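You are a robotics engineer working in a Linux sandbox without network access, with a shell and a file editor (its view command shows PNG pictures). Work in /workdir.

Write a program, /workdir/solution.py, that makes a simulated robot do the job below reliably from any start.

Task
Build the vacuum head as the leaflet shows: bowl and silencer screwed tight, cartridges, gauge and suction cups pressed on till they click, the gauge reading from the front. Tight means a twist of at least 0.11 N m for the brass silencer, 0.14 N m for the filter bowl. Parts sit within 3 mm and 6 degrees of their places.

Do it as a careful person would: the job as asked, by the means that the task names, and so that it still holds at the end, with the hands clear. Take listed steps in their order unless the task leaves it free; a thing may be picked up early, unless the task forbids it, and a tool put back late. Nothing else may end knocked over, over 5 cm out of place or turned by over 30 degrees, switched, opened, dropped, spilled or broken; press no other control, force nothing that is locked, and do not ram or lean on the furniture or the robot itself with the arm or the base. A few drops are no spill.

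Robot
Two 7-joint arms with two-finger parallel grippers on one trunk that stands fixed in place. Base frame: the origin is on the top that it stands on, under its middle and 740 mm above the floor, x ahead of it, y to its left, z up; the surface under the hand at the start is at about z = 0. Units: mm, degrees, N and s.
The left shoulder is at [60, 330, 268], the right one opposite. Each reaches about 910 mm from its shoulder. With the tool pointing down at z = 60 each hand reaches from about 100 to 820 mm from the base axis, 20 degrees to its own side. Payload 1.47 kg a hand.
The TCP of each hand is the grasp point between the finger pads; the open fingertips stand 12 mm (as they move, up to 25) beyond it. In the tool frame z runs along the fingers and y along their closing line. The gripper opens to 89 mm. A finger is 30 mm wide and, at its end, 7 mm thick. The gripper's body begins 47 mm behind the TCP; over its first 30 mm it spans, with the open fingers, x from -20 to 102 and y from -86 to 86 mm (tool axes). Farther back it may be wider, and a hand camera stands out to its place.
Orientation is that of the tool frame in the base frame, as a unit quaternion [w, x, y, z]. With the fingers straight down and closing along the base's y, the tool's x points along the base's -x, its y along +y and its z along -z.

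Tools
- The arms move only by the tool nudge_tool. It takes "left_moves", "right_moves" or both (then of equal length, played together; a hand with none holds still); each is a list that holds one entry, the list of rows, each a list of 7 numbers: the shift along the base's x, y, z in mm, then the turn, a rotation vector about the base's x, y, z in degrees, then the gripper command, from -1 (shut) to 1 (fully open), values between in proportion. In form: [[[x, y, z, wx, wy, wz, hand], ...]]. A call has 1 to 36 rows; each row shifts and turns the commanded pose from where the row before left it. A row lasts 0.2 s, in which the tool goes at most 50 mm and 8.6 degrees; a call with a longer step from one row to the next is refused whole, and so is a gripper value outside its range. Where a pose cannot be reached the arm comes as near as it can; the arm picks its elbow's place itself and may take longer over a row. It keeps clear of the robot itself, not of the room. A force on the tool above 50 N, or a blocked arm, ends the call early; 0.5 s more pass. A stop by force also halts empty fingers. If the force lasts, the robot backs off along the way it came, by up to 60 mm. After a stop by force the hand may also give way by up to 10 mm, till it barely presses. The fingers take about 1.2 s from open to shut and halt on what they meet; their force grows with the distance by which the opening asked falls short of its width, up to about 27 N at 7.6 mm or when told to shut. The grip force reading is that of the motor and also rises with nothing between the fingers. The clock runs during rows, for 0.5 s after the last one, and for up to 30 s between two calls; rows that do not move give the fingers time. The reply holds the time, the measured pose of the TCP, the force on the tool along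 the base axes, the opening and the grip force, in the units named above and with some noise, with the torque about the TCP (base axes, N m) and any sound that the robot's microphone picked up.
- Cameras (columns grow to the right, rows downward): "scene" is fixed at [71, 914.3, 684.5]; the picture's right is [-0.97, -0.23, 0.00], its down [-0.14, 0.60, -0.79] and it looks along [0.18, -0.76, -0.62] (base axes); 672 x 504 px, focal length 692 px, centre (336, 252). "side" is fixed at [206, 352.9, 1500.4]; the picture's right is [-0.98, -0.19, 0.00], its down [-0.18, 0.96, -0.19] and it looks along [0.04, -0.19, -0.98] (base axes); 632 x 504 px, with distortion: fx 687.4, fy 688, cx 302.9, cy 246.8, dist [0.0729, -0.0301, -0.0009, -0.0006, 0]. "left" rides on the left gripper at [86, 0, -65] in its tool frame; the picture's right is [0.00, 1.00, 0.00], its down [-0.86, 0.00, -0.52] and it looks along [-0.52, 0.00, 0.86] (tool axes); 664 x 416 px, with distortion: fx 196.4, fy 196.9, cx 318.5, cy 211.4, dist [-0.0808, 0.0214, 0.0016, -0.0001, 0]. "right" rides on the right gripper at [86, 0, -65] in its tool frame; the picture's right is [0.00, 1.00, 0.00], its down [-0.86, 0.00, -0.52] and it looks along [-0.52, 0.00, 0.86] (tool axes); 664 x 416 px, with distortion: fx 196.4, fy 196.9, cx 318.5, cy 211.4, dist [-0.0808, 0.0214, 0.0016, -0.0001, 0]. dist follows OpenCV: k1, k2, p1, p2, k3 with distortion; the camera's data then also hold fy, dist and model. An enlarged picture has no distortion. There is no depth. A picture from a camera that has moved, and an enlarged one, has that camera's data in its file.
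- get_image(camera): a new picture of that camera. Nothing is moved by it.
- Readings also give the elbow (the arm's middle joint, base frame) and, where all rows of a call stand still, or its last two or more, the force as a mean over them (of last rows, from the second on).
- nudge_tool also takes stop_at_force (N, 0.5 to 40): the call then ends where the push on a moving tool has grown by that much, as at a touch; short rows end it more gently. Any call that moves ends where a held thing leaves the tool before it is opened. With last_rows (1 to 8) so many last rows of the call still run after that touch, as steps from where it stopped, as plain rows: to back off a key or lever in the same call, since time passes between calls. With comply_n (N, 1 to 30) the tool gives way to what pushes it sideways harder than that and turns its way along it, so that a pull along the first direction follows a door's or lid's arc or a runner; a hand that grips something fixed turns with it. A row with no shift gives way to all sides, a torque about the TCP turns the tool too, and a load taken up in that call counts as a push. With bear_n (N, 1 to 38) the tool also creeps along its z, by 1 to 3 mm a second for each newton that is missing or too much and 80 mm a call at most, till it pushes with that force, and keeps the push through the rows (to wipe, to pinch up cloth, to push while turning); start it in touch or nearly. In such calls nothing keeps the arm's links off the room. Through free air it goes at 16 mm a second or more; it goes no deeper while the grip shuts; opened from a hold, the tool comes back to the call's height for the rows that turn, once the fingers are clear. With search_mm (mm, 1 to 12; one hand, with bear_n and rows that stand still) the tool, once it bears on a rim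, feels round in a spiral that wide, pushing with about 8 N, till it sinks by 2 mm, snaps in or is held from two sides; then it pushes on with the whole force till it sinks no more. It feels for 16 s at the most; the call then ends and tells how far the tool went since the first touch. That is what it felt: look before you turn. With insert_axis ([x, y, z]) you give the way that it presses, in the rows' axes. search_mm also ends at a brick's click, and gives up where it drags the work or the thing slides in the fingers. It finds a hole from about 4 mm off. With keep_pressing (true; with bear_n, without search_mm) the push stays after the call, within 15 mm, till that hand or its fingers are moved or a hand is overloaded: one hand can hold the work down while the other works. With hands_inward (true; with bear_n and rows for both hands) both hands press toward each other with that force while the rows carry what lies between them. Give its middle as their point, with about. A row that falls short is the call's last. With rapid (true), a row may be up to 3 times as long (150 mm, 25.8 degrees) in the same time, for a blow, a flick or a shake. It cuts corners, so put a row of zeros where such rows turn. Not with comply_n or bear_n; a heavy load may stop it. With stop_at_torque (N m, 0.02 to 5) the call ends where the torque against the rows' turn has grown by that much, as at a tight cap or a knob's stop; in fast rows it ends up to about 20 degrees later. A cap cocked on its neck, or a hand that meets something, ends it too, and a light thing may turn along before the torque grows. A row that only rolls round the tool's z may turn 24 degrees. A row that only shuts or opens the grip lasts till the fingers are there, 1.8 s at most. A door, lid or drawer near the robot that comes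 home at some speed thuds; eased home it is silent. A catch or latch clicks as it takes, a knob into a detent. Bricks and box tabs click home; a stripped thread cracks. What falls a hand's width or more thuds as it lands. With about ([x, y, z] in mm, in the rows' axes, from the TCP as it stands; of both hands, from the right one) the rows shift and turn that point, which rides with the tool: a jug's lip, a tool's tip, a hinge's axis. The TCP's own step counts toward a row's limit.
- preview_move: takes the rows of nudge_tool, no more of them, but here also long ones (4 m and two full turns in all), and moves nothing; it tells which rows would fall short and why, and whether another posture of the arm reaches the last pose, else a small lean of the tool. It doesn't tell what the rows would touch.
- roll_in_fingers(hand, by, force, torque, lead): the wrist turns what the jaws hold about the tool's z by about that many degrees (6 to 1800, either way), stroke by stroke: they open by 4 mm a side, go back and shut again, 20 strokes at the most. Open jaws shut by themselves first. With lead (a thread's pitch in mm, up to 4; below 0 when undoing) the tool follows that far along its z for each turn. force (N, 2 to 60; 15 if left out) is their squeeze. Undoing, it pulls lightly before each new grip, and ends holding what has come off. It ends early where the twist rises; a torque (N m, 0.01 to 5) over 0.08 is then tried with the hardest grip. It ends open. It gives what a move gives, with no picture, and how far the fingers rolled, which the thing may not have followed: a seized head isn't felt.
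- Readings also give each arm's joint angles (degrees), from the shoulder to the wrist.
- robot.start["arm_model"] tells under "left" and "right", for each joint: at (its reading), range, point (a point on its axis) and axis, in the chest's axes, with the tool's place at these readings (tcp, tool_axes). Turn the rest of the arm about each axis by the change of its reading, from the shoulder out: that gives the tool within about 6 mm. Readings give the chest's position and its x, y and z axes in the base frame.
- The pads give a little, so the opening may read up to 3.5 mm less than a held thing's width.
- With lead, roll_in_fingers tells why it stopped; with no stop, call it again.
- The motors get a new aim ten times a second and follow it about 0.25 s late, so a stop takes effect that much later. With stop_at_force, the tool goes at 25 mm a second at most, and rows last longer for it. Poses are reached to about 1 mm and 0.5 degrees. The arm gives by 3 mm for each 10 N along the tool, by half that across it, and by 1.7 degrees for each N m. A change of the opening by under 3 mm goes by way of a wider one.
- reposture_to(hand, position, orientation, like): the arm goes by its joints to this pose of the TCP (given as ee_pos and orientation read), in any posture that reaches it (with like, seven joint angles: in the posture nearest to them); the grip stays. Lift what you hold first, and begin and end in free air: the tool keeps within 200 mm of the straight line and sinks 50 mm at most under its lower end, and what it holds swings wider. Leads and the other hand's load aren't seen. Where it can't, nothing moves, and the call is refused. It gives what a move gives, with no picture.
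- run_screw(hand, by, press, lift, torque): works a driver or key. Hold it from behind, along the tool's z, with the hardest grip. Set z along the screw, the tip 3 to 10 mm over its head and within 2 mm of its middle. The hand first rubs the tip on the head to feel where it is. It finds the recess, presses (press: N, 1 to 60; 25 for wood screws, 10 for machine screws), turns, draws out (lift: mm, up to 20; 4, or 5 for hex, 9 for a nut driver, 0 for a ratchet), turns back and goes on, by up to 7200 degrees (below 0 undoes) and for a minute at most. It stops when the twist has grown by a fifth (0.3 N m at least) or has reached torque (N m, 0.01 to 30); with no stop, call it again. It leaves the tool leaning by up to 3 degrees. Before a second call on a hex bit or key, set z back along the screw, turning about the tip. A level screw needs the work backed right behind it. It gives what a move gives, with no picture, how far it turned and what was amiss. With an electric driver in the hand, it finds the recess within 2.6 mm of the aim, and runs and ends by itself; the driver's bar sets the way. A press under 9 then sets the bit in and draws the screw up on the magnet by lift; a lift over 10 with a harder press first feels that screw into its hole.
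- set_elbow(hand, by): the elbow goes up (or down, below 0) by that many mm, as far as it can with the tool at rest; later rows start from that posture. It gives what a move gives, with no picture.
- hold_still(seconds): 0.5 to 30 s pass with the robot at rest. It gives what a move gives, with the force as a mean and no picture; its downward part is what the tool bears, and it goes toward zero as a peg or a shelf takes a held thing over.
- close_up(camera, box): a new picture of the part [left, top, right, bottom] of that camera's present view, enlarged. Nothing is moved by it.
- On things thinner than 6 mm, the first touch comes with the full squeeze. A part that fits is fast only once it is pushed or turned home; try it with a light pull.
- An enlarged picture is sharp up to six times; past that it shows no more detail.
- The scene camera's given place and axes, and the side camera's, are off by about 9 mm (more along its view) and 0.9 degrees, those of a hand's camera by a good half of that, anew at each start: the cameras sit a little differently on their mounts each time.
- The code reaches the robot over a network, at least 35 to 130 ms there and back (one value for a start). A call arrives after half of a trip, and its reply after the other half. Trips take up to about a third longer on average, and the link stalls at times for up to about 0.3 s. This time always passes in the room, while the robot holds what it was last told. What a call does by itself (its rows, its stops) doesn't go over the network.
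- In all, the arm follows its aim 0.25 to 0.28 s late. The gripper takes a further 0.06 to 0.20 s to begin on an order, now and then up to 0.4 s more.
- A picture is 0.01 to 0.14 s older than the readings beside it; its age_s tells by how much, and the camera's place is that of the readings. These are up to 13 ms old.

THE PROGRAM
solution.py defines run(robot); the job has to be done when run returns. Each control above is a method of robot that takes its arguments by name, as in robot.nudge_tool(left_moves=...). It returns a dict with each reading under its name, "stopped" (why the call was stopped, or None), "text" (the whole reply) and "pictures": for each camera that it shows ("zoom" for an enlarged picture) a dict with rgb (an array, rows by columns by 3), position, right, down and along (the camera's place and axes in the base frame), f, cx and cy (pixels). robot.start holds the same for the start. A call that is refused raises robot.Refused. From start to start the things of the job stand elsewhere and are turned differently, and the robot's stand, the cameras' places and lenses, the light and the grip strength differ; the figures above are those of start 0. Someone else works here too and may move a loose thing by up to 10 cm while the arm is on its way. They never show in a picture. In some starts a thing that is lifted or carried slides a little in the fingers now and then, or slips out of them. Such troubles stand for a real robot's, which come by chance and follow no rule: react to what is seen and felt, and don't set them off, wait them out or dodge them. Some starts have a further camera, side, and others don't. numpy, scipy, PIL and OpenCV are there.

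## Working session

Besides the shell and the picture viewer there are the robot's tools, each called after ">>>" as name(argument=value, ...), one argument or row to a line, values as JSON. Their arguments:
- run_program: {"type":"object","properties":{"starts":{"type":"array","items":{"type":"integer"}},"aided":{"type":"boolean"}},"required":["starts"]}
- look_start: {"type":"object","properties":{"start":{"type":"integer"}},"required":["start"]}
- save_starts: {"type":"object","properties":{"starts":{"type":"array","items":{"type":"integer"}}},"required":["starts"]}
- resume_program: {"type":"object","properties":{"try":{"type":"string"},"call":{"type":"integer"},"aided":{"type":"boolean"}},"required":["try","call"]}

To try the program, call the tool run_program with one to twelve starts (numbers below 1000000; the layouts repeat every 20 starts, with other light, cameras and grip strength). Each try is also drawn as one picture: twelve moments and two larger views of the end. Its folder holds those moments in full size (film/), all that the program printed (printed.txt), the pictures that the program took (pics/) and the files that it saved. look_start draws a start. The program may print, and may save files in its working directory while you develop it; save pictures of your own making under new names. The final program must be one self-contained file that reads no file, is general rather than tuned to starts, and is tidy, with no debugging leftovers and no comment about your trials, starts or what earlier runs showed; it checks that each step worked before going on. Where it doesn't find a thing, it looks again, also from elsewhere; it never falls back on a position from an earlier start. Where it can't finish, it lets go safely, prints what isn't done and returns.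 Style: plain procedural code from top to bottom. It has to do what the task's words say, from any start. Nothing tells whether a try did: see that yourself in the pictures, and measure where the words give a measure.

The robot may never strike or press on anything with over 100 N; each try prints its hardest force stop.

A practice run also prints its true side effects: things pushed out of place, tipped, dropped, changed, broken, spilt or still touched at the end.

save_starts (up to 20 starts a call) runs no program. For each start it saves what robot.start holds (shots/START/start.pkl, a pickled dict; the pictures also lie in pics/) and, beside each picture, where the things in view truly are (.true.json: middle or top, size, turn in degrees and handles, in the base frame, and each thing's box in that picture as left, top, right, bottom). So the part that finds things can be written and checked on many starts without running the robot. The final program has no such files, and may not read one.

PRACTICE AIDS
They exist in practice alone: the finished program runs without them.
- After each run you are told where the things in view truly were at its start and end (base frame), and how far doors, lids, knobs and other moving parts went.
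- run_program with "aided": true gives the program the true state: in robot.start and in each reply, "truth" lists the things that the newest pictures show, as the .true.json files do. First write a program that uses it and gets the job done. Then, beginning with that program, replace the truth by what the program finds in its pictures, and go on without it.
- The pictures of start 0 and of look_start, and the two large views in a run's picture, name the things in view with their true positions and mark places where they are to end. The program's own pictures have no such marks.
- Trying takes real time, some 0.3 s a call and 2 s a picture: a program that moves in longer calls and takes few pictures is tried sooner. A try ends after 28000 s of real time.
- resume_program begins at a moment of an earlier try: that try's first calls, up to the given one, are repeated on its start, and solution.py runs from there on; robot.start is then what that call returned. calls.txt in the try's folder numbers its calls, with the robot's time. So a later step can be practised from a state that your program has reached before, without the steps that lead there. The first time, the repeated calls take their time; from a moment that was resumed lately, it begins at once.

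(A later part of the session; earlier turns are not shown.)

```bash
cd /workdir
mkdir -p src; cat > src/10_motion.py <<'E'
"""Builds the vacuum head with two arms, guided by the hand cameras and the wrist force.

Units are mm, degrees and N. A pose is a 4 x 4 matrix in the base frame. A part's own frame
has its origin in the middle of its foot and its z along its axis.
"""
from types import SimpleNamespace

import cv2
import numpy as np
from scipy.ndimage import gaussian_filter1d, map_coordinates
from scipy.optimize import least_squares
from scipy.spatial.transform import Rotation

HANDS = ("left", "right")
SIDE = {"left": 1.0, "right": -1.0}
UP = np.array([0.0, 0.0, 1.0])
FULL_GAP = 89.0
TRAVEL_Z = 235.0

cell = SimpleNamespace()  # the robot, its last reply and all that is known about the table


class Trouble(Exception):
    """A step did not work out; the caller looks again and retries."""


# ---------------------------------------------------------------- geometry

def unit(v):
    return v / np.maximum(np.linalg.norm(v, axis=-1, keepdims=True), 1e-9)


def wrap(angle):
    return (angle + 180.0) % 360.0 - 180.0


def heading(v):
    return np.degrees(np.arctan2(v[1], v[0]))


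def level(angle):
    """The level unit vector with this heading."""
    return np.array([np.cos(np.radians(angle)), np.sin(np.radians(angle)), 0.0])


def frame(origin=(0, 0, 0), yaw=0.0, tilt=0.0):
    """A pose turned by yaw about the vertical, whose z leans by tilt toward its own x."""
    c, s = np.cos(np.radians(yaw)), np.sin(np.radians(yaw))
    ct, st = np.cos(np.radians(tilt)), np.sin(np.radians(tilt))
    return np.array([[c * ct, -s, c * st, origin[0]],
                     [s * ct, c, s * st, origin[1]],
                     [-st, 0.0, ct, origin[2]],
                     [0.0, 0.0, 0.0, 1.0]])


def tool_frame(origin, yaw, pitch=0.0):
    """Fingers down, camera side toward yaw; a positive pitch raises the camera side."""
    return frame(origin, yaw, -pitch) @ np.diag([1.0, -1.0, -1.0, 1.0])


def yaw_and_pitch(tool):
    yaw = heading(-tool[:3, 1]) - 90.0
    return wrap(yaw), np.degrees(np.arctan2(tool[:3, 2] @ level(yaw), -tool[2, 2]))


def apply(pose, points):
    return np.asarray(points, float) @ pose[:3, :3].T + pose[:3, 3]


def shifted(pose, by):
    moved = pose.copy()
    moved[:3, 3] += by
    return moved


def at_height(pose, z):
    return shifted(pose, UP * (z - pose[2, 3]))


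def turn_between(a, b):
    return Rotation.from_matrix(b[:3, :3] @ a[:3, :3].T).as_rotvec(degrees=True)


# ---------------------------------------------------------------- arms

UPPER_ARM, FOREARM, WRIST_OFFSET, WRIST_TO_TCP = 297.7, 351.2, 76.0, 247.0


def finger_reach(gap):
    """How far the fingertips stand beyond the TCP at this opening."""
    return np.sqrt(55.0 ** 2 - (gap / 2 - 9.0) ** 2) - 29.9


def posture(hand, tool):
    """Shoulder-to-wrist distance and last joint's angle with the elbow straight up."""
    shoulder, axis = cell.shoulder[hand], tool[:3, 2]
    behind = tool[:3, 3] - WRIST_TO_TCP * axis
    elbow = shoulder + UP * 100.0
    for _ in range(4):
        inward = unit(np.cross(axis, np.cross(elbow - behind, axis)))
        arm = behind + WRIST_OFFSET * inward - shoulder
        span = np.linalg.norm(arm)
        cos = np.clip((UPPER_ARM ** 2 + span ** 2 - FOREARM ** 2) / (2 * UPPER_ARM * span), -1, 1)
        above = unit(np.cross(arm, np.cross(UP, arm)))
        elbow = shoulder + UPPER_ARM * (cos * arm / span + np.sqrt(1 - cos ** 2) * above)
    return span, np.degrees(np.arctan2(inward @ tool[:3, 1], -inward @ tool[:3, 0]))


def measured(hand):
    w, x, y, z = cell.reply[hand + "_orientation"]
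    pose = np.eye(4)
    pose[:3, :3] = Rotation.from_quat([x, y, z, w]).as_matrix()
    pose[:3, 3] = cell.reply[hand + "_ee_pos"]
    return pose


def finger_gap(hand):
    return cell.reply[hand + "_finger_gap"]


def rows_through(start, poses, gap):
    grip = float(np.clip(2 * gap / FULL_GAP - 1, -1, 1))
    return [[*map(float, b[:3, 3] - a[:3, 3]), *map(float, turn_between(a, b)), grip]
            for a, b in zip([start, *poses], poses)]


def follow(hand, poses, gap=None, **options):
    """Runs the tool through the poses, one to a row. False if it was stopped on the way."""
    if gap is not None:
        cell.gap[hand] = gap
    for first in range(0, len(poses), 36):
        some = poses[first:first + 36]
        rows = rows_through(cell.aim[hand], some, cell.gap[hand])
        cell.reply = cell.robot.nudge_tool(**{hand + "_moves": [rows]}, **options)
        cell.heard += str(cell.reply.get("heard") or "")
        real = measured(hand)
        astray = (np.linalg.norm(real[:3, 3] - some[-1][:3, 3]) > 4.0
                  or np.linalg.norm(turn_between(real, some[-1])) > 2.0)
        stopped = bool(cell.reply["stopped"])
        cell.aim[hand] = real if stopped or astray or "bear_n" in options else some[-1]
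        if stopped:
            return False
    return True


def line(start, end, step):
    """Poses along a straight line, with no row longer than step."""
    shift, turn = end[:3, 3] - start[:3, 3], turn_between(start, end)
    count = int(np.ceil(max(np.linalg.norm(shift) / step, np.linalg.norm(turn) / 6.0, 1e-3)))
    poses = []
    for share in np.arange(1, count + 1) / count:
        pose = shifted(start, share * shift)
        pose[:3, :3] = Rotation.from_rotvec(share * turn, degrees=True).as_matrix() @ start[:3, :3]
        poses.append(pose)
    return poses


def glide(hand, goal, step=25.0, gap=None, **options):
    return follow(hand, line(cell.aim[hand], goal, step), gap, **options)


def settle(hand, goal, within=0.5):
    """Takes up the small error with which the arm reaches a pose."""
    for _ in range(4):
        error = goal[:3, 3] - measured(hand)[:3, 3]
        if np.linalg.norm(error[:2]) < within and abs(error[2]) < 2 * within:
            return
        follow(hand, [shifted(goal, cell.aim[hand][:3, 3] - goal[:3, 3] + 0.7 * np.clip(error, -8, 8))])


def set_gap(hand, gap):
    follow(hand, [cell.aim[hand]], gap)


def crossing(hand, start, end, step):
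    """Poses from start to end that keep off the arm's own column and within its wrist's range."""
    (yaw0, pitch0), (yaw1, pitch1) = yaw_and_pitch(start), yaw_and_pitch(end)
    column = cell.shoulder[hand] * [1, 1, 0]

    def pose_at(share, turn):
        origin = start[:3, 3] + share * (end[:3, 3] - start[:3, 3])
        ends = [np.linalg.norm((p[:3, 3] - column)[:2]) for p in (start, end)]
        least = min(ends[0] + share * (ends[1] - ends[0]), 240.0)
        out = (origin - column) * [1, 1, 0]
        origin = origin + unit(out) * max(least - np.linalg.norm(out), 0.0)
        return tool_frame(origin, yaw0 + share * turn, pitch0 + share * (pitch1 - pitch0))

    def wrist_travel(turn):
        angles = [posture(hand, pose_at(share, turn))[1] for share in np.linspace(0, 1, 13)]
        return np.abs(np.diff(angles)).sum()

    short = wrap(yaw1 - yaw0)
    turn = min((short, short - np.copysign(360.0, short)), key=wrist_travel)
    track = np.array([pose_at(share, turn)[:3, 3] for share in np.linspace(0, 1, 13)])
    longest = 12 * np.linalg.norm(np.diff(track, axis=0), axis=1).max()
    count = int(np.ceil(max(longest / step, np.hypot(turn, pitch1 - pitch0) / 7.5, 1e-3)))
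    pace = np.array([0.4] + [1.0] * count + [0.4]) if count > 2 else np.ones(count)
    return [pose_at(share, turn) for share in np.cumsum(pace) / pace.sum()]


def route(hand, start, goal, height=TRAVEL_Z, step=40.0):
    """Straight up to the height, across, and straight down to the goal."""
    over_start = at_height(start, max(start[2, 3], height))
    over_goal = at_height(goal, max(goal[2, 3], height))
    poses = line(start, over_start, 25.0) if height > start[2, 3] else []
    poses += crossing(hand, over_start, over_goal, step)
    return poses + (line(over_goal, goal, 25.0) if height > goal[2, 3] else [])


def reachable(hand, poses):
    """Asks the robot whether the arm can follow these poses from where it is."""
    some = poses[::-1][::int(np.ceil(len(poses) / 36))][::-1]
    rows = rows_through(cell.aim[hand], some, cell.gap[hand])
    try:
        reply = cell.robot.preview_move(**{hand + "_moves": [rows]})
    except cell.robot.Refused:
        return False
    return "fall short" not in reply["text"]


def travel(hand, goal, gap=None, height=TRAVEL_Z, step=40.0):
    if not follow(hand, route(hand, cell.aim[hand], goal, height, step), gap):
        raise Trouble("the %s arm was stopped: %s" % (hand, cell.reply["stopped"]))
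    if np.linalg.norm(measured(hand)[:3, 3] - goal[:3, 3]) > 8.0:
        raise Trouble("the %s arm fell short" % hand)


def rest_pose(hand):
    outward = 55.0 * SIDE[hand]
    return tool_frame(cell.shoulder[hand] * [1, 1, 0] + 330.0 * level(outward) + UP * 330.0, outward)


def park(hand):
    if np.linalg.norm(cell.aim[hand][:3, 3] - rest_pose(hand)[:3, 3]) > 20.0:
        follow(hand, route(hand, cell.aim[hand], rest_pose(hand), step=45.0))


def make_room(hand):
    """Sends the other arm aside."""
    park("left" if hand == "right" else "right")


def connect(robot):
    cell.robot, cell.reply, cell.heard = robot, robot.start, ""
    chest = np.array(robot.start["chest position"])
    cell.shoulder = {hand: chest + robot.start["arm_model"][hand]["point"][1] for hand in HANDS}
    cell.aim = {hand: measured(hand) for hand in HANDS}
    cell.gap = {hand: FULL_GAP for hand in HANDS}
    cell.lens = {hand: robot.start["pictures"][hand] for hand in HANDS}
    cell.mount_error = {hand: np.zeros(7) for hand in HANDS}


E
cat > src/20_camera.py <<'E'
# ---------------------------------------------------------------- cameras

def view_of(hand, picture):
    """A hand camera's picture with the tool's pose at that moment."""
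    pose = np.eye(4)
    axes = np.column_stack([picture["right"], picture["down"], picture["along"]])
    pose[:3, :3] = Rotation.from_matrix(axes).as_matrix()
    pose[:3, 3] = picture["position"]
    return SimpleNamespace(hand=hand, rgb=picture["rgb"], nominal=pose, tool=measured(hand),
                           gap=finger_gap(hand), f=picture["f"], dist=picture.get("dist"),
                           centre=np.array([picture["cx"], picture["cy"]]), cache={})


def camera_pose(view, error=None):
    """The camera's pose with its mounting error (shift, turn, focal length in %) taken out."""
    error = cell.mount_error[view.hand] if error is None else error
    mount = np.eye(4)
    mount[:3, :3] = cv2.Rodrigues(np.radians(error[3:6]))[0]
    mount[:3, 3] = error[:3]
    return view.nominal @ mount, view.f * (1 + error[6] / 100)


def lens_gain(view, flat):
    if view.dist is None:
        return 1.0
    r2 = (flat ** 2).sum(-1, keepdims=True)
    return 1 + view.dist[0] * r2 + view.dist[1] * r2 ** 2


def project(view, points):
    pose, f = camera_pose(view)
    local = (np.asarray(points, float) - pose[:3, 3]) @ pose[:3, :3]
    flat = local[..., :2] / np.maximum(local[..., 2:], 1.0)
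    return view.centre + f * flat * lens_gain(view, flat)


def on_plane(view, pixels, z, error=None):
    """Where the rays through these pixels meet the level plane at height z."""
    pose, f = camera_pose(view, error)
    bent = flat = (np.asarray(pixels, float) - view.centre) / f
    for _ in range(0 if view.dist is None else 12):
        flat = bent / lens_gain(view, flat)
    rays = np.concatenate([flat, np.ones_like(flat[..., :1])], -1) @ pose[:3, :3].T
    return pose[:3, 3] + rays * (z - pose[2, 3]) / np.minimum(rays[..., 2:], -1e-3)


def pixels_per_mm(view, point):
    pose, f = camera_pose(view)
    return f / max((point - pose[:3, 3]) @ pose[:3, 2], 1.0)


def in_picture(view, pixels, margin=1):
    rows, columns = view.rgb.shape[:2]
    return ((pixels >= margin) & (pixels < np.array([columns, rows]) - 1 - margin)).all(-1)


def sample(image, pixels):
    return map_coordinates(image, [pixels[..., 1], pixels[..., 0]], order=1, mode="nearest")


def look(hand, target, radius):
    """An enlarged picture that holds a ball of this radius round the target."""
    whole = view_of(hand, cell.lens[hand])
    whole.nominal = measured(hand) @ cell.camera_in_tool[hand]
    rows, columns = whole.rgb.shape[:2]
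    half = np.clip(radius * pixels_per_mm(whole, target), rows / 12, rows / 2) * np.array([columns / rows, 1])
    middle = np.clip(project(whole, target), half, np.array([columns, rows]) - half)
    reply = cell.robot.close_up(camera=hand, box=[*map(float, middle - half), *map(float, middle + half)])
    return view_of(hand, reply["pictures"]["zoom"])


E
cat > dev.py <<'E'


# ======== development logger (not part of the final program)
import pickle as _pickle, time as _time
_LOG = []
_view_of = view_of
def view_of(hand, picture):
    v = _view_of(hand, picture)
    if picture is not cell.lens.get(hand) :
        ok, png = cv2.imencode('.png', picture['rgb'])
        d = dict(v.__dict__); d['rgb'] = png; d['cache'] = {}
        d.update(tag=getattr(cell, 'tag', ''), truth=cell.reply.get('truth'), clock=cell.reply['clock'], mount=cell.mount_error[hand].copy())
        _LOG.append(d); v.index = len(_LOG) - 1; v.log = d
    return v
_run = run
def run(robot):
    t0 = _time.time()
    try:
        _run(robot)
    finally:
        keep = {k: v for k, v in cell.__dict__.items() if k in ('block', 'mount_error', 'shoulder', 'camera_in_tool', 'table_colour')}
        _pickle.dump(dict(views=_LOG, cell=keep, start={k: v for k, v in robot.start.items()}), open('log.pkl', 'wb'))
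        print('real time %.0f' % (_time.time() - t0))
E
python3 - <<'E'
s=open('/workdir/src/10_motion.py').read()
s=s.replace('''    cell.mount_error = {hand: np.zeros(7) for hand in HANDS}
''','''    cell.mount_error = {hand: np.zeros(7) for hand in HANDS}
    cell.camera_in_tool = {hand: np.linalg.inv(measured(hand)) @ view_of(hand, cell.lens[hand]).nominal
                           for hand in HANDS}
''')
open('/workdir/src/10_motion.py','w').write(s)
E
cat > /tmp/body.py <<'E'
def run(robot):
    connect(robot)
    T={(t['name'],tuple(t['centre'])):t for t in robot.start['truth']}.values()
    s=[t for t in T if 'silencer' in t['name']][0]['centre']; B=np.array([s[0]+145,s[1]+18,50.])
    def J(h,tag):
        print(tag,h,cell.reply['clock'],measured(h)[:3,3],np.round(posture(h,measured(h))),cell.reply[h+'_joint angles'])
    for h in ('right','left'):
        make_room(h); J(h,'start')
        az=heading(B-cell.shoulder[h])
        for psi,z in ((120,190),(0,270),(-110,190)):
            cell.tag='cal'; travel(h,tool_frame([B[0],B[1],z],az+psi*SIDE[h]*-1)); look(h,B,105); J(h,'cal')
        for dy in ((-30,-290) if h=='right' else (200,440)):
            cell.tag='survey'; travel(h,tool_frame([380,B[1]+dy+SIDE[h]*30,350],90*SIDE[h])); look(h,np.array([380,B[1]+dy+SIDE[h]*45,0]),235); J(h,'survey')
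        cell.tag='full'; view_of(h,robot.get_image(camera=h)['pictures'][h])
        done=set()
        for t in sorted(T,key=lambda t:(-t['tilt'],t['centre'][1]*-SIDE[h])):
            p=np.array(t['centre']); r=np.linalg.norm((p-cell.shoulder[h])[:2])
            if t['name'] in done or not 215<r<650 or (h=='right')!=(p[1]<B[1]-30) or p[0]>B[0]+130 and abs(p[1]-B[1])<300: continue
            done.add(t['name']); az=heading(p-cell.shoulder[h])
            near=abs(p[0]-B[0])<200 and abs(p[1]-B[1])<270
            cell.tag='pre '+t['name']; g=tool_frame([p[0],p[1],165 if near else 110],az-SIDE[h]*100)
            print(reachable(h,route(h,cell.aim[h],g)),end=' ')
            travel(h,g,gap=50); look(h,p,70)
    print(robot.preview_move(left_moves=[[[0,0,10,0,0,0,1]]])['text'])
E
cat src/10* src/20* /tmp/body.py dev.py > solution.py
```

```text
(no output)
```

>>> run_program(
  starts=[11,14,25,42],
  aided=true,
)

```text
start 11: the program ran to its end; ended at 95 s after 50 calls; force stops 0; side effects: none; picture: runs/008_start11/film.png
truly, at the start (base frame, mm): filter element middle [318.0, 109.0, 18.0], turned -116.0 degrees; orange buffer sleeve middle [559.0, 414.0, 20.0], turned 159.0 degrees; orange buffer sleeve middle [647.0, 293.0, 20.0], turned -116.0 degrees; orange buffer sleeve middle [502.0, -68.0, 20.0], turned 93.0 degrees; orange buffer sleeve middle [231.0, 195.0, 20.0], turned 93.0 degrees; tie bar middle [174.0, 22.0, 6.0], turned 164.0 degrees; tie bar middle [252.0, -347.0, 6.0], turned 15.0 degrees; ejector cartridge middle [281.0, 105.0, 10.0], turned 10.0 degrees; ejector cartridge middle [273.0, -20.0, 26.0], turned -90.0 degrees; brass silencer middle [273.0, -68.0, 34.0], turned -90.0 degrees; vacuum gauge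 middle [273.0, -124.0, 27.0], turned -90.0 degrees; filter bowl middle [439.0, 290.0, 22.0], turned 135.0 degrees; blue suction cup middle [310.0, -235.0, 21.0], turned -92.0 degrees; blue suction cup middle [422.0, -299.0, 21.0], turned 137.0 degrees; blue suction cup middle [611.0, -295.0, 21.0], turned 97.0 degrees; blue suction cup middle [525.0, -351.0, 21.0], turned -102.0 degrees
truly, at the end (base frame, mm): filter element middle [318.0, 109.0, 18.0], turned -116.0 degrees; orange buffer sleeve middle [559.0, 414.0, 20.0], turned 159.0 degrees; orange buffer sleeve middle [647.0, 293.0, 20.0], turned -116.0 degrees; orange buffer sleeve middle [502.0, -68.0, 20.0], turned 93.0 degrees; orange buffer sleeve middle [231.0, 195.0, 20.0], turned 93.0 degrees; tie bar middle [174.0, 22.0, 6.0], turned 164.0 degrees; tie bar middle [252.0, -347.0, 6.0], turned 15.0 degrees; ejector cartridge middle [281.0, 105.0, 10.0], turned 10.0 degrees; ejector cartridge middle [273.0, -20.0, 26.0], turned -90.0 degrees; brass silencer middle [273.0, -68.0, 34.0], turned -90.0 degrees; vacuum gauge middle [273.0, -124.0, 27.0], turned -90.0 degrees; filter bowl middle [439.0, 290.0, 22.0], turned 135.0 degrees; blue suction cup middle [310.0, -235.0, 21.0], turned -92.0 degrees; blue suction cup middle [422.0, -299.0, 21.0], turned 137.0 degrees; blue suction cup middle [611.0, -295.0, 21.0], turned 97.0 degrees; blue suction cup middle [525.0, -351.0, 21.0], turned -102.0 degrees
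start right 7.4 [ 339.2 -314.9  354. ] [ 390. -177.] [65.3, -53.6, -34.8, 127.3, -27.7, 99.5, -142.1]
cal right 10.6 [418.2 -50.1 190. ] [ 415. -120.] [80.2, -0.6, -42.0, 123.9, -0.6, 56.5, -119.6]
cal right 15.3 [418.2 -49.3 271.2] [454.  -0.] [69.6, -5.1, -30.4, 114.7, -2.6, 69.5, 2.0]
cal right 19.8 [418.3 -49.9 190.3] [416. 110.] [60.5, -0.3, -22.4, 123.7, -0.4, 56.8, 110.2]
survey right 22.1 [ 379.8 -110.6  351.1] [453. 124.] [60.8, -19.2, -21.7, 114.6, -7.0, 83.2, 130.8]
survey right 24.6 [ 380.  -370.   351.5] [412.  83.] [49.7, -42.2, -37.4, 123.1, -23.9, 92.2, 108.9]
True True start left 43.9 [250.4 600.3 331.4] [401.  -0.] [-31.1, -30.6, -17.7, 126.7, -9.2, 82.8, 9.6]
cal left 51.3 [418.9 -50.4 191.9] [480. 120.] [37.7, 12.3, 9.6, 107.9, -2.4, 60.2, -118.4]
cal left 56.0 [420.1 -49.2 270.8] [512.   0.] [43.0, 9.0, 3.9, 99.0, -0.7, 72.1, 0.1]
cal left 60.4 [420.2 -49.3 191.8] [ 479. -110.] [48.1, 12.0, -1.6, 108.2, 0.2, 59.9, 109.4]
survey left 63.4 [381.2 181.  350.7] [ 431. -115.] [40.5, -24.7, -12.0, 120.1, -5.2, 84.0, 119.9]
survey left 65.7 [382.3 420.5 350.7] [419. -74.] [32.3, -35.7, -33.7, 122.2, -18.8, 88.6, 93.9]
True True True True True True every row is in reach
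real time 87

start 14: the program ran to its end; ended at 94 s after 49 calls; force stops 0; side effects: none; picture: runs/008_start14/film.png
truly, at the start (base frame, mm): filter element middle [228.0, 254.0, 18.0], turned -36.0 degrees; orange buffer sleeve middle [298.0, 527.0, 20.0], turned 133.0 degrees; orange buffer sleeve middle [393.0, 326.0, 20.0], turned 131.0 degrees; orange buffer sleeve middle [211.0, 311.0, 20.0], turned 164.0 degrees; orange buffer sleeve middle [456.0, 440.0, 20.0], turned 92.0 degrees; tie bar middle [168.0, 138.0, 6.0], turned -162.0 degrees; tie bar middle [147.0, -21.0, 6.0], turned 131.0 degrees; ejector cartridge middle [279.0, 255.0, 10.0], turned 176.0 degrees; ejector cartridge middle [273.0, 130.0, 26.0], turned -90.0 degrees; brass silencer middle [273.0, 82.0, 34.0], turned -90.0 degrees; vacuum gauge middle [273.0, 26.0, 27.0], turned -90.0 degrees; filter bowl middle [474.0, 364.0, 22.0], turned -164.0 degrees; blue suction cup middle [301.0, -126.0, 21.0], turned -78.0 degrees; blue suction cup middle [333.0, -244.0, 21.0], turned -84.0 degrees; blue suction cup middle [403.0, -144.0, 21.0], turned -63.0 degrees; blue suction cup middle [423.0, -243.0, 21.0], turned -145.0 degrees
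truly, at the end (base frame, mm): filter element middle [228.0, 254.0, 18.0], turned -36.0 degrees; orange buffer sleeve middle [298.0, 527.0, 20.0], turned 133.0 degrees; orange buffer sleeve middle [393.0, 326.0, 20.0], turned 131.0 degrees; orange buffer sleeve middle [211.0, 311.0, 20.0], turned 164.0 degrees; orange buffer sleeve middle [456.0, 440.0, 20.0], turned 92.0 degrees; tie bar middle [168.0, 138.0, 6.0], turned -162.0 degrees; tie bar middle [147.0, -21.0, 6.0], turned 131.0 degrees; ejector cartridge middle [279.0, 255.0, 10.0], turned 176.0 degrees; ejector cartridge middle [273.0, 130.0, 26.0], turned -90.0 degrees; brass silencer middle [273.0, 82.0, 34.0], turned -90.0 degrees; vacuum gauge middle [273.0, 26.0, 27.0], turned -90.0 degrees; filter bowl middle [474.0, 364.0, 22.0], turned -164.0 degrees; blue suction cup middle [301.0, -126.0, 21.0], turned -78.0 degrees; blue suction cup middle [333.0, -244.0, 21.0], turned -84.0 degrees; blue suction cup middle [403.0, -144.0, 21.0], turned -63.0 degrees; blue suction cup middle [423.0, -243.0, 21.0], turned -145.0 degrees
start right 7.4 [ 373.7 -117.   349.4] [ 447. -146.] [55.7, -20.2, -17.5, 116.2, -6.0, 83.2, -140.0]
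cal right 10.2 [418.4  99.8 190.3] [ 512. -120.] [58.4, 19.0, -9.4, 99.0, 3.2, 62.1, -122.3]
cal right 14.9 [417.9 100.3 269.2] [544.  -0.] [72.0, 17.9, -26.0, 89.3, 7.9, 74.7, -5.3]
cal right 19.3 [418.2  99.5 192.2] [513. 110.] [82.8, 23.1, -38.5, 98.3, 15.8, 64.3, 99.2]
survey right 21.8 [380.5  40.3 350.9] [529. 139.] [92.5, 3.2, -44.8, 94.1, 2.0, 83.5, 137.6]
survey right 24.3 [ 379.8 -219.9  349.6] [420. 109.] [80.1, -40.9, -41.0, 121.1, -25.5, 91.8, 135.8]
True True True start left 47.8 [249.8 600.5 331.3] [401.   0.] [-10.1, -35.9, -32.4, 126.1, -18.3, 85.7, 18.8]
cal left 54.8 [419.2 100.4 190.9] [388. 120.] [65.8, -7.0, -32.3, 129.9, -4.7, 55.9, -116.5]
cal left 59.5 [419.8  99.6 271.9] [432.   0.] [55.2, -10.3, -21.0, 119.9, -4.0, 69.7, 3.0]
cal left 64.0 [419.  100.5 192.3] [ 390. -109.] [47.7, -6.1, -14.8, 129.6, -1.7, 56.3, 110.8]
survey left 66.9 [380.3 330.2 351.9] [411. -90.] [35.3, -34.6, -24.8, 124.3, -13.8, 87.8, 105.0]
survey left 69.1 [380.4 570.2 351.3] [464. -53.] [33.1, -29.9, -53.0, 111.0, -23.6, 88.4, 74.7]
True True True True True every row is in reach
real time 87

start 25: the program ran to its end; ended at 99 s after 50 calls; force stops 0; side effects: none; picture: runs/008_start25/film.png
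truly, at the start (base frame, mm): filter element middle [170.0, -13.0, 18.0], turned 147.0 degrees; orange buffer sleeve middle [459.0, 171.0, 20.0], turned -113.0 degrees; orange buffer sleeve middle [291.0, 237.0, 20.0], turned 62.0 degrees; orange buffer sleeve middle [247.0, 161.0, 20.0], turned -176.0 degrees; orange buffer sleeve middle [335.0, 70.0, 20.0], turned 43.0 degrees; tie bar middle [516.0, 180.0, 6.0], turned 13.0 degrees; tie bar middle [208.0, -331.0, 6.0], turned -109.0 degrees; ejector cartridge middle [273.0, 28.0, 26.0], turned -90.0 degrees; ejector cartridge middle [273.0, -20.0, 26.0], turned -90.0 degrees; brass silencer middle [273.0, -68.0, 34.0], turned -90.0 degrees; vacuum gauge middle [252.0, -225.0, 23.0], turned 139.0 degrees; filter bowl middle [408.0, 288.0, 22.0], turned -62.0 degrees; blue suction cup middle [420.0, -283.0, 21.0], turned -74.0 degrees; blue suction cup middle [420.0, -417.0, 21.0], turned -83.0 degrees; blue suction cup middle [512.0, -296.0, 21.0], turned 126.0 degrees; blue suction cup middle [540.0, -403.0, 21.0], turned -83.0 degrees
truly, at the end (base frame, mm): filter element middle [170.0, -13.0, 18.0], turned 147.0 degrees; orange buffer sleeve middle [459.0, 171.0, 20.0], turned -113.0 degrees; orange buffer sleeve middle [291.0, 237.0, 20.0], turned 62.0 degrees; orange buffer sleeve middle [247.0, 161.0, 20.0], turned -176.0 degrees; orange buffer sleeve middle [335.0, 70.0, 20.0], turned 43.0 degrees; tie bar middle [516.0, 180.0, 6.0], turned 13.0 degrees; tie bar middle [208.0, -331.0, 6.0], turned -109.0 degrees; ejector cartridge middle [273.0, 28.0, 26.0], turned -90.0 degrees; ejector cartridge middle [273.0, -20.0, 26.0], turned -90.0 degrees; brass silencer middle [273.0, -68.0, 34.0],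 turned -90.0 degrees; vacuum gauge middle [252.0, -225.0, 23.0], turned 139.0 degrees; filter bowl middle [408.0, 288.0, 22.0], turned -62.0 degrees; blue suction cup middle [420.0, -283.0, 21.0], turned -74.0 degrees; blue suction cup middle [420.0, -417.0, 21.0], turned -83.0 degrees; blue suction cup middle [512.0, -296.0, 21.0], turned 126.0 degrees; blue suction cup middle [540.0, -403.0, 21.0], turned -83.0 degrees
start right 7.4 [ 415.9 -393.9  322.7] [415. 170.] [-60.3, -31.1, 38.5, 122.9, 18.9, 82.8, 151.5]
cal right 18.6 [416.4 -52.4 189.1] [ 412. -120.] [13.9, -0.9, 24.0, 124.5, 0.4, 56.4, -120.3]
cal right 23.3 [416.2 -52.4 269. ] [450.   0.] [9.8, -5.4, 27.0, 115.5, 2.6, 69.3, -2.1]
cal right 27.7 [415.  -53.  189.3] [412. 110.] [6.4, -1.2, 31.3, 124.7, 0.9, 56.6, 109.3]
survey right 30.0 [ 380.2 -110.   350.8] [453. 125.] [-2.4, -20.8, 30.0, 114.5, 10.2, 83.5, 115.0]
survey right 32.5 [ 380.9 -369.5  350.5] [411.  83.] [-11.3, -30.2, 3.0, 124.8, 1.7, 85.0, 81.4]
True True start left 50.7 [249.4 599.2 329.2] [400.   0.] [-40.9, -29.6, -10.6, 127.3, -5.3, 82.1, 5.2]
cal left 58.1 [418.7 -51.  189.1] [477. 120.] [29.1, 12.7, 19.1, 108.6, -5.0, 59.4, -116.5]
cal left 62.8 [418.  -50.8 268.9] [511.   0.] [35.5, 9.2, 12.3, 99.2, -2.2, 72.0, 1.4]
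cal left 67.2 [418.4 -51.4 188.7] [ 478. -110.] [41.4, 12.2, 5.7, 108.4, -1.1, 59.4, 110.6]
survey left 70.3 [380.2 180.1 349. ] [ 430. -115.] [31.3, -24.2, -4.8, 120.5, -2.1, 83.6, 116.9]
survey left 72.6 [379.3 420.4 348.4] [415. -74.] [21.8, -33.0, -27.1, 123.3, -14.3, 86.7, 89.1]
True True True True True True every row is in reach
real time 88

start 42: the program crashed; ended at 35 s after 18 calls; force stops 0; side effects: none; picture: runs/008_start42/film.png
truly, at the start (base frame, mm): filter element middle [513.0, 576.0, 18.0], turned 149.0 degrees; orange buffer sleeve middle [473.0, 439.0, 20.0], turned -170.0 degrees; orange buffer sleeve middle [578.0, 595.0, 20.0], turned -140.0 degrees; orange buffer sleeve middle [286.0, 348.0, 20.0], turned 13.0 degrees; orange buffer sleeve middle [489.0, 375.0, 20.0], turned -154.0 degrees; tie bar middle [121.0, 548.0, 6.0], turned 31.0 degrees; tie bar middle [481.0, 192.0, 6.0], turned 17.0 degrees; ejector cartridge middle [240.0, 362.0, 26.0], turned -166.0 degrees; ejector cartridge middle [223.0, 280.0, 26.0], turned -90.0 degrees; brass silencer middle [223.0, 232.0, 34.0], turned -90.0 degrees; vacuum gauge middle [223.0, 176.0, 27.0], turned -90.0 degrees; filter bowl middle [448.0, 541.0, 22.0], turned 48.0 degrees; blue suction cup middle [223.0, 29.0, 21.0], turned -110.0 degrees; blue suction cup middle [270.0, -65.0, 21.0], turned -61.0 degrees; blue suction cup middle [385.0, 5.0, 21.0], turned -60.0 degrees; blue suction cup middle [565.0, -49.0, 21.0], turned -78.0 degrees
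truly, at the end (base frame, mm): filter element middle [513.0, 576.0, 18.0], turned 149.0 degrees; orange buffer sleeve middle [473.0, 439.0, 20.0], turned -170.0 degrees; orange buffer sleeve middle [578.0, 595.0, 20.0], turned -140.0 degrees; orange buffer sleeve middle [286.0, 348.0, 20.0], turned 13.0 degrees; orange buffer sleeve middle [489.0, 375.0, 20.0], turned -154.0 degrees; tie bar middle [121.0, 548.0, 6.0], turned 31.0 degrees; tie bar middle [481.0, 192.0, 6.0], turned 17.0 degrees; ejector cartridge middle [240.0, 362.0, 26.0], turned -166.0 degrees; ejector cartridge middle [223.0, 280.0, 26.0], turned -90.0 degrees; brass silencer middle [223.0, 232.0, 34.0], turned -90.0 degrees; vacuum gauge middle [223.0, 176.0, 27.0], turned -90.0 degrees; filter bowl middle [448.0, 541.0, 22.0], turned 48.0 degrees; blue suction cup middle [223.0, 29.0, 21.0], turned -110.0 degrees; blue suction cup middle [270.0, -65.0, 21.0], turned -61.0 degrees; blue suction cup middle [385.0, 5.0, 21.0], turned -60.0 degrees; blue suction cup middle [565.0, -49.0, 21.0], turned -78.0 degrees
start right 4.4 [509.1   8.3 305.3] [ 563. -143.] [21.2, 17.7, 19.5, 82.7, -5.9, 80.5, -139.2]
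cal right 7.4 [368.1 249.8 190.6] [ 605. -120.] [47.5, 42.6, 24.2, 65.1, -16.5, 75.5, -112.1]
cal right 12.1 [368.5 250.2 270. ] [632.   0.] [59.0, 42.4, 6.1, 49.4, -4.1, 88.2, 1.7]
cal right 16.6 [368.3 250.9 191. ] [607. 110.] [69.9, 41.5, -13.0, 64.7, 8.9, 74.9, 105.8]
survey right 19.4 [380.3 190.2 349.9] [629. 148.] [69.1, 33.9, -20.2, 51.3, 11.2, 96.5, 143.3]
survey right 21.9 [380.4 -69.2 348.9] [471. 129.] [70.7, -14.5, -27.3, 110.3, -6.5, 82.6, 134.8]
True False real time 30
Traceback (most recent call last):
  File "solution.py", line 368, in run
    _run(robot)
    ~~~~^^^^^^^
  File "solution.py", line 348, in run
    travel(h,g,gap=50); look(h,p,70)
    ~~~~~~^^^^^^^^^^^^
  File "solution.py", line 225, in travel
    raise Trouble("the %s arm fell short" % hand)
<run_path>.Trouble: the right arm fell short
```

```bash
cd /workdir; ls -d runs/* | tail -4; for R in $(ls -d runs/* | tail -4); do tail -1 $R/printed.txt; done; cat $R/printed.txt | cut -c1-200
```

```text
runs/008_start11
runs/008_start14
runs/008_start25
runs/008_start42
real time 87
real time 87
real time 88
<run_path>.Trouble: the right arm fell short
start right 4.4 [509.1   8.3 305.3] [ 563. -143.] [21.2, 17.7, 19.5, 82.7, -5.9, 80.5, -139.2]
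cal right 7.4 [368.1 249.8 190.6] [ 605. -120.] [47.5, 42.6, 24.2, 65.1, -16.5, 75.5, -112.1]
cal right 12.1 [368.5 250.2 270. ] [632.   0.] [59.0, 42.4, 6.1, 49.4, -4.1, 88.2, 1.7]
cal right 16.6 [368.3 250.9 191. ] [607. 110.] [69.9, 41.5, -13.0, 64.7, 8.9, 74.9, 105.8]
survey right 19.4 [380.3 190.2 349.9] [629. 148.] [69.1, 33.9, -20.2, 51.3, 11.2, 96.5, 143.3]
survey right 21.9 [380.4 -69.2 348.9] [471. 129.] [70.7, -14.5, -27.3, 110.3, -6.5, 82.6, 134.8]
True False real time 30
Traceback (most recent call last):
  File "solution.py", line 368, in run
    _run(robot)
    ~~~~^^^^^^^
  File "solution.py", line 348, in run
    travel(h,g,gap=50); look(h,p,70)
    ~~~~~~^^^^^^^^^^^^
  File "solution.py", line 225, in travel
    raise Trouble("the %s arm fell short" % hand)
<run_path>.Trouble: the right arm fell short
```

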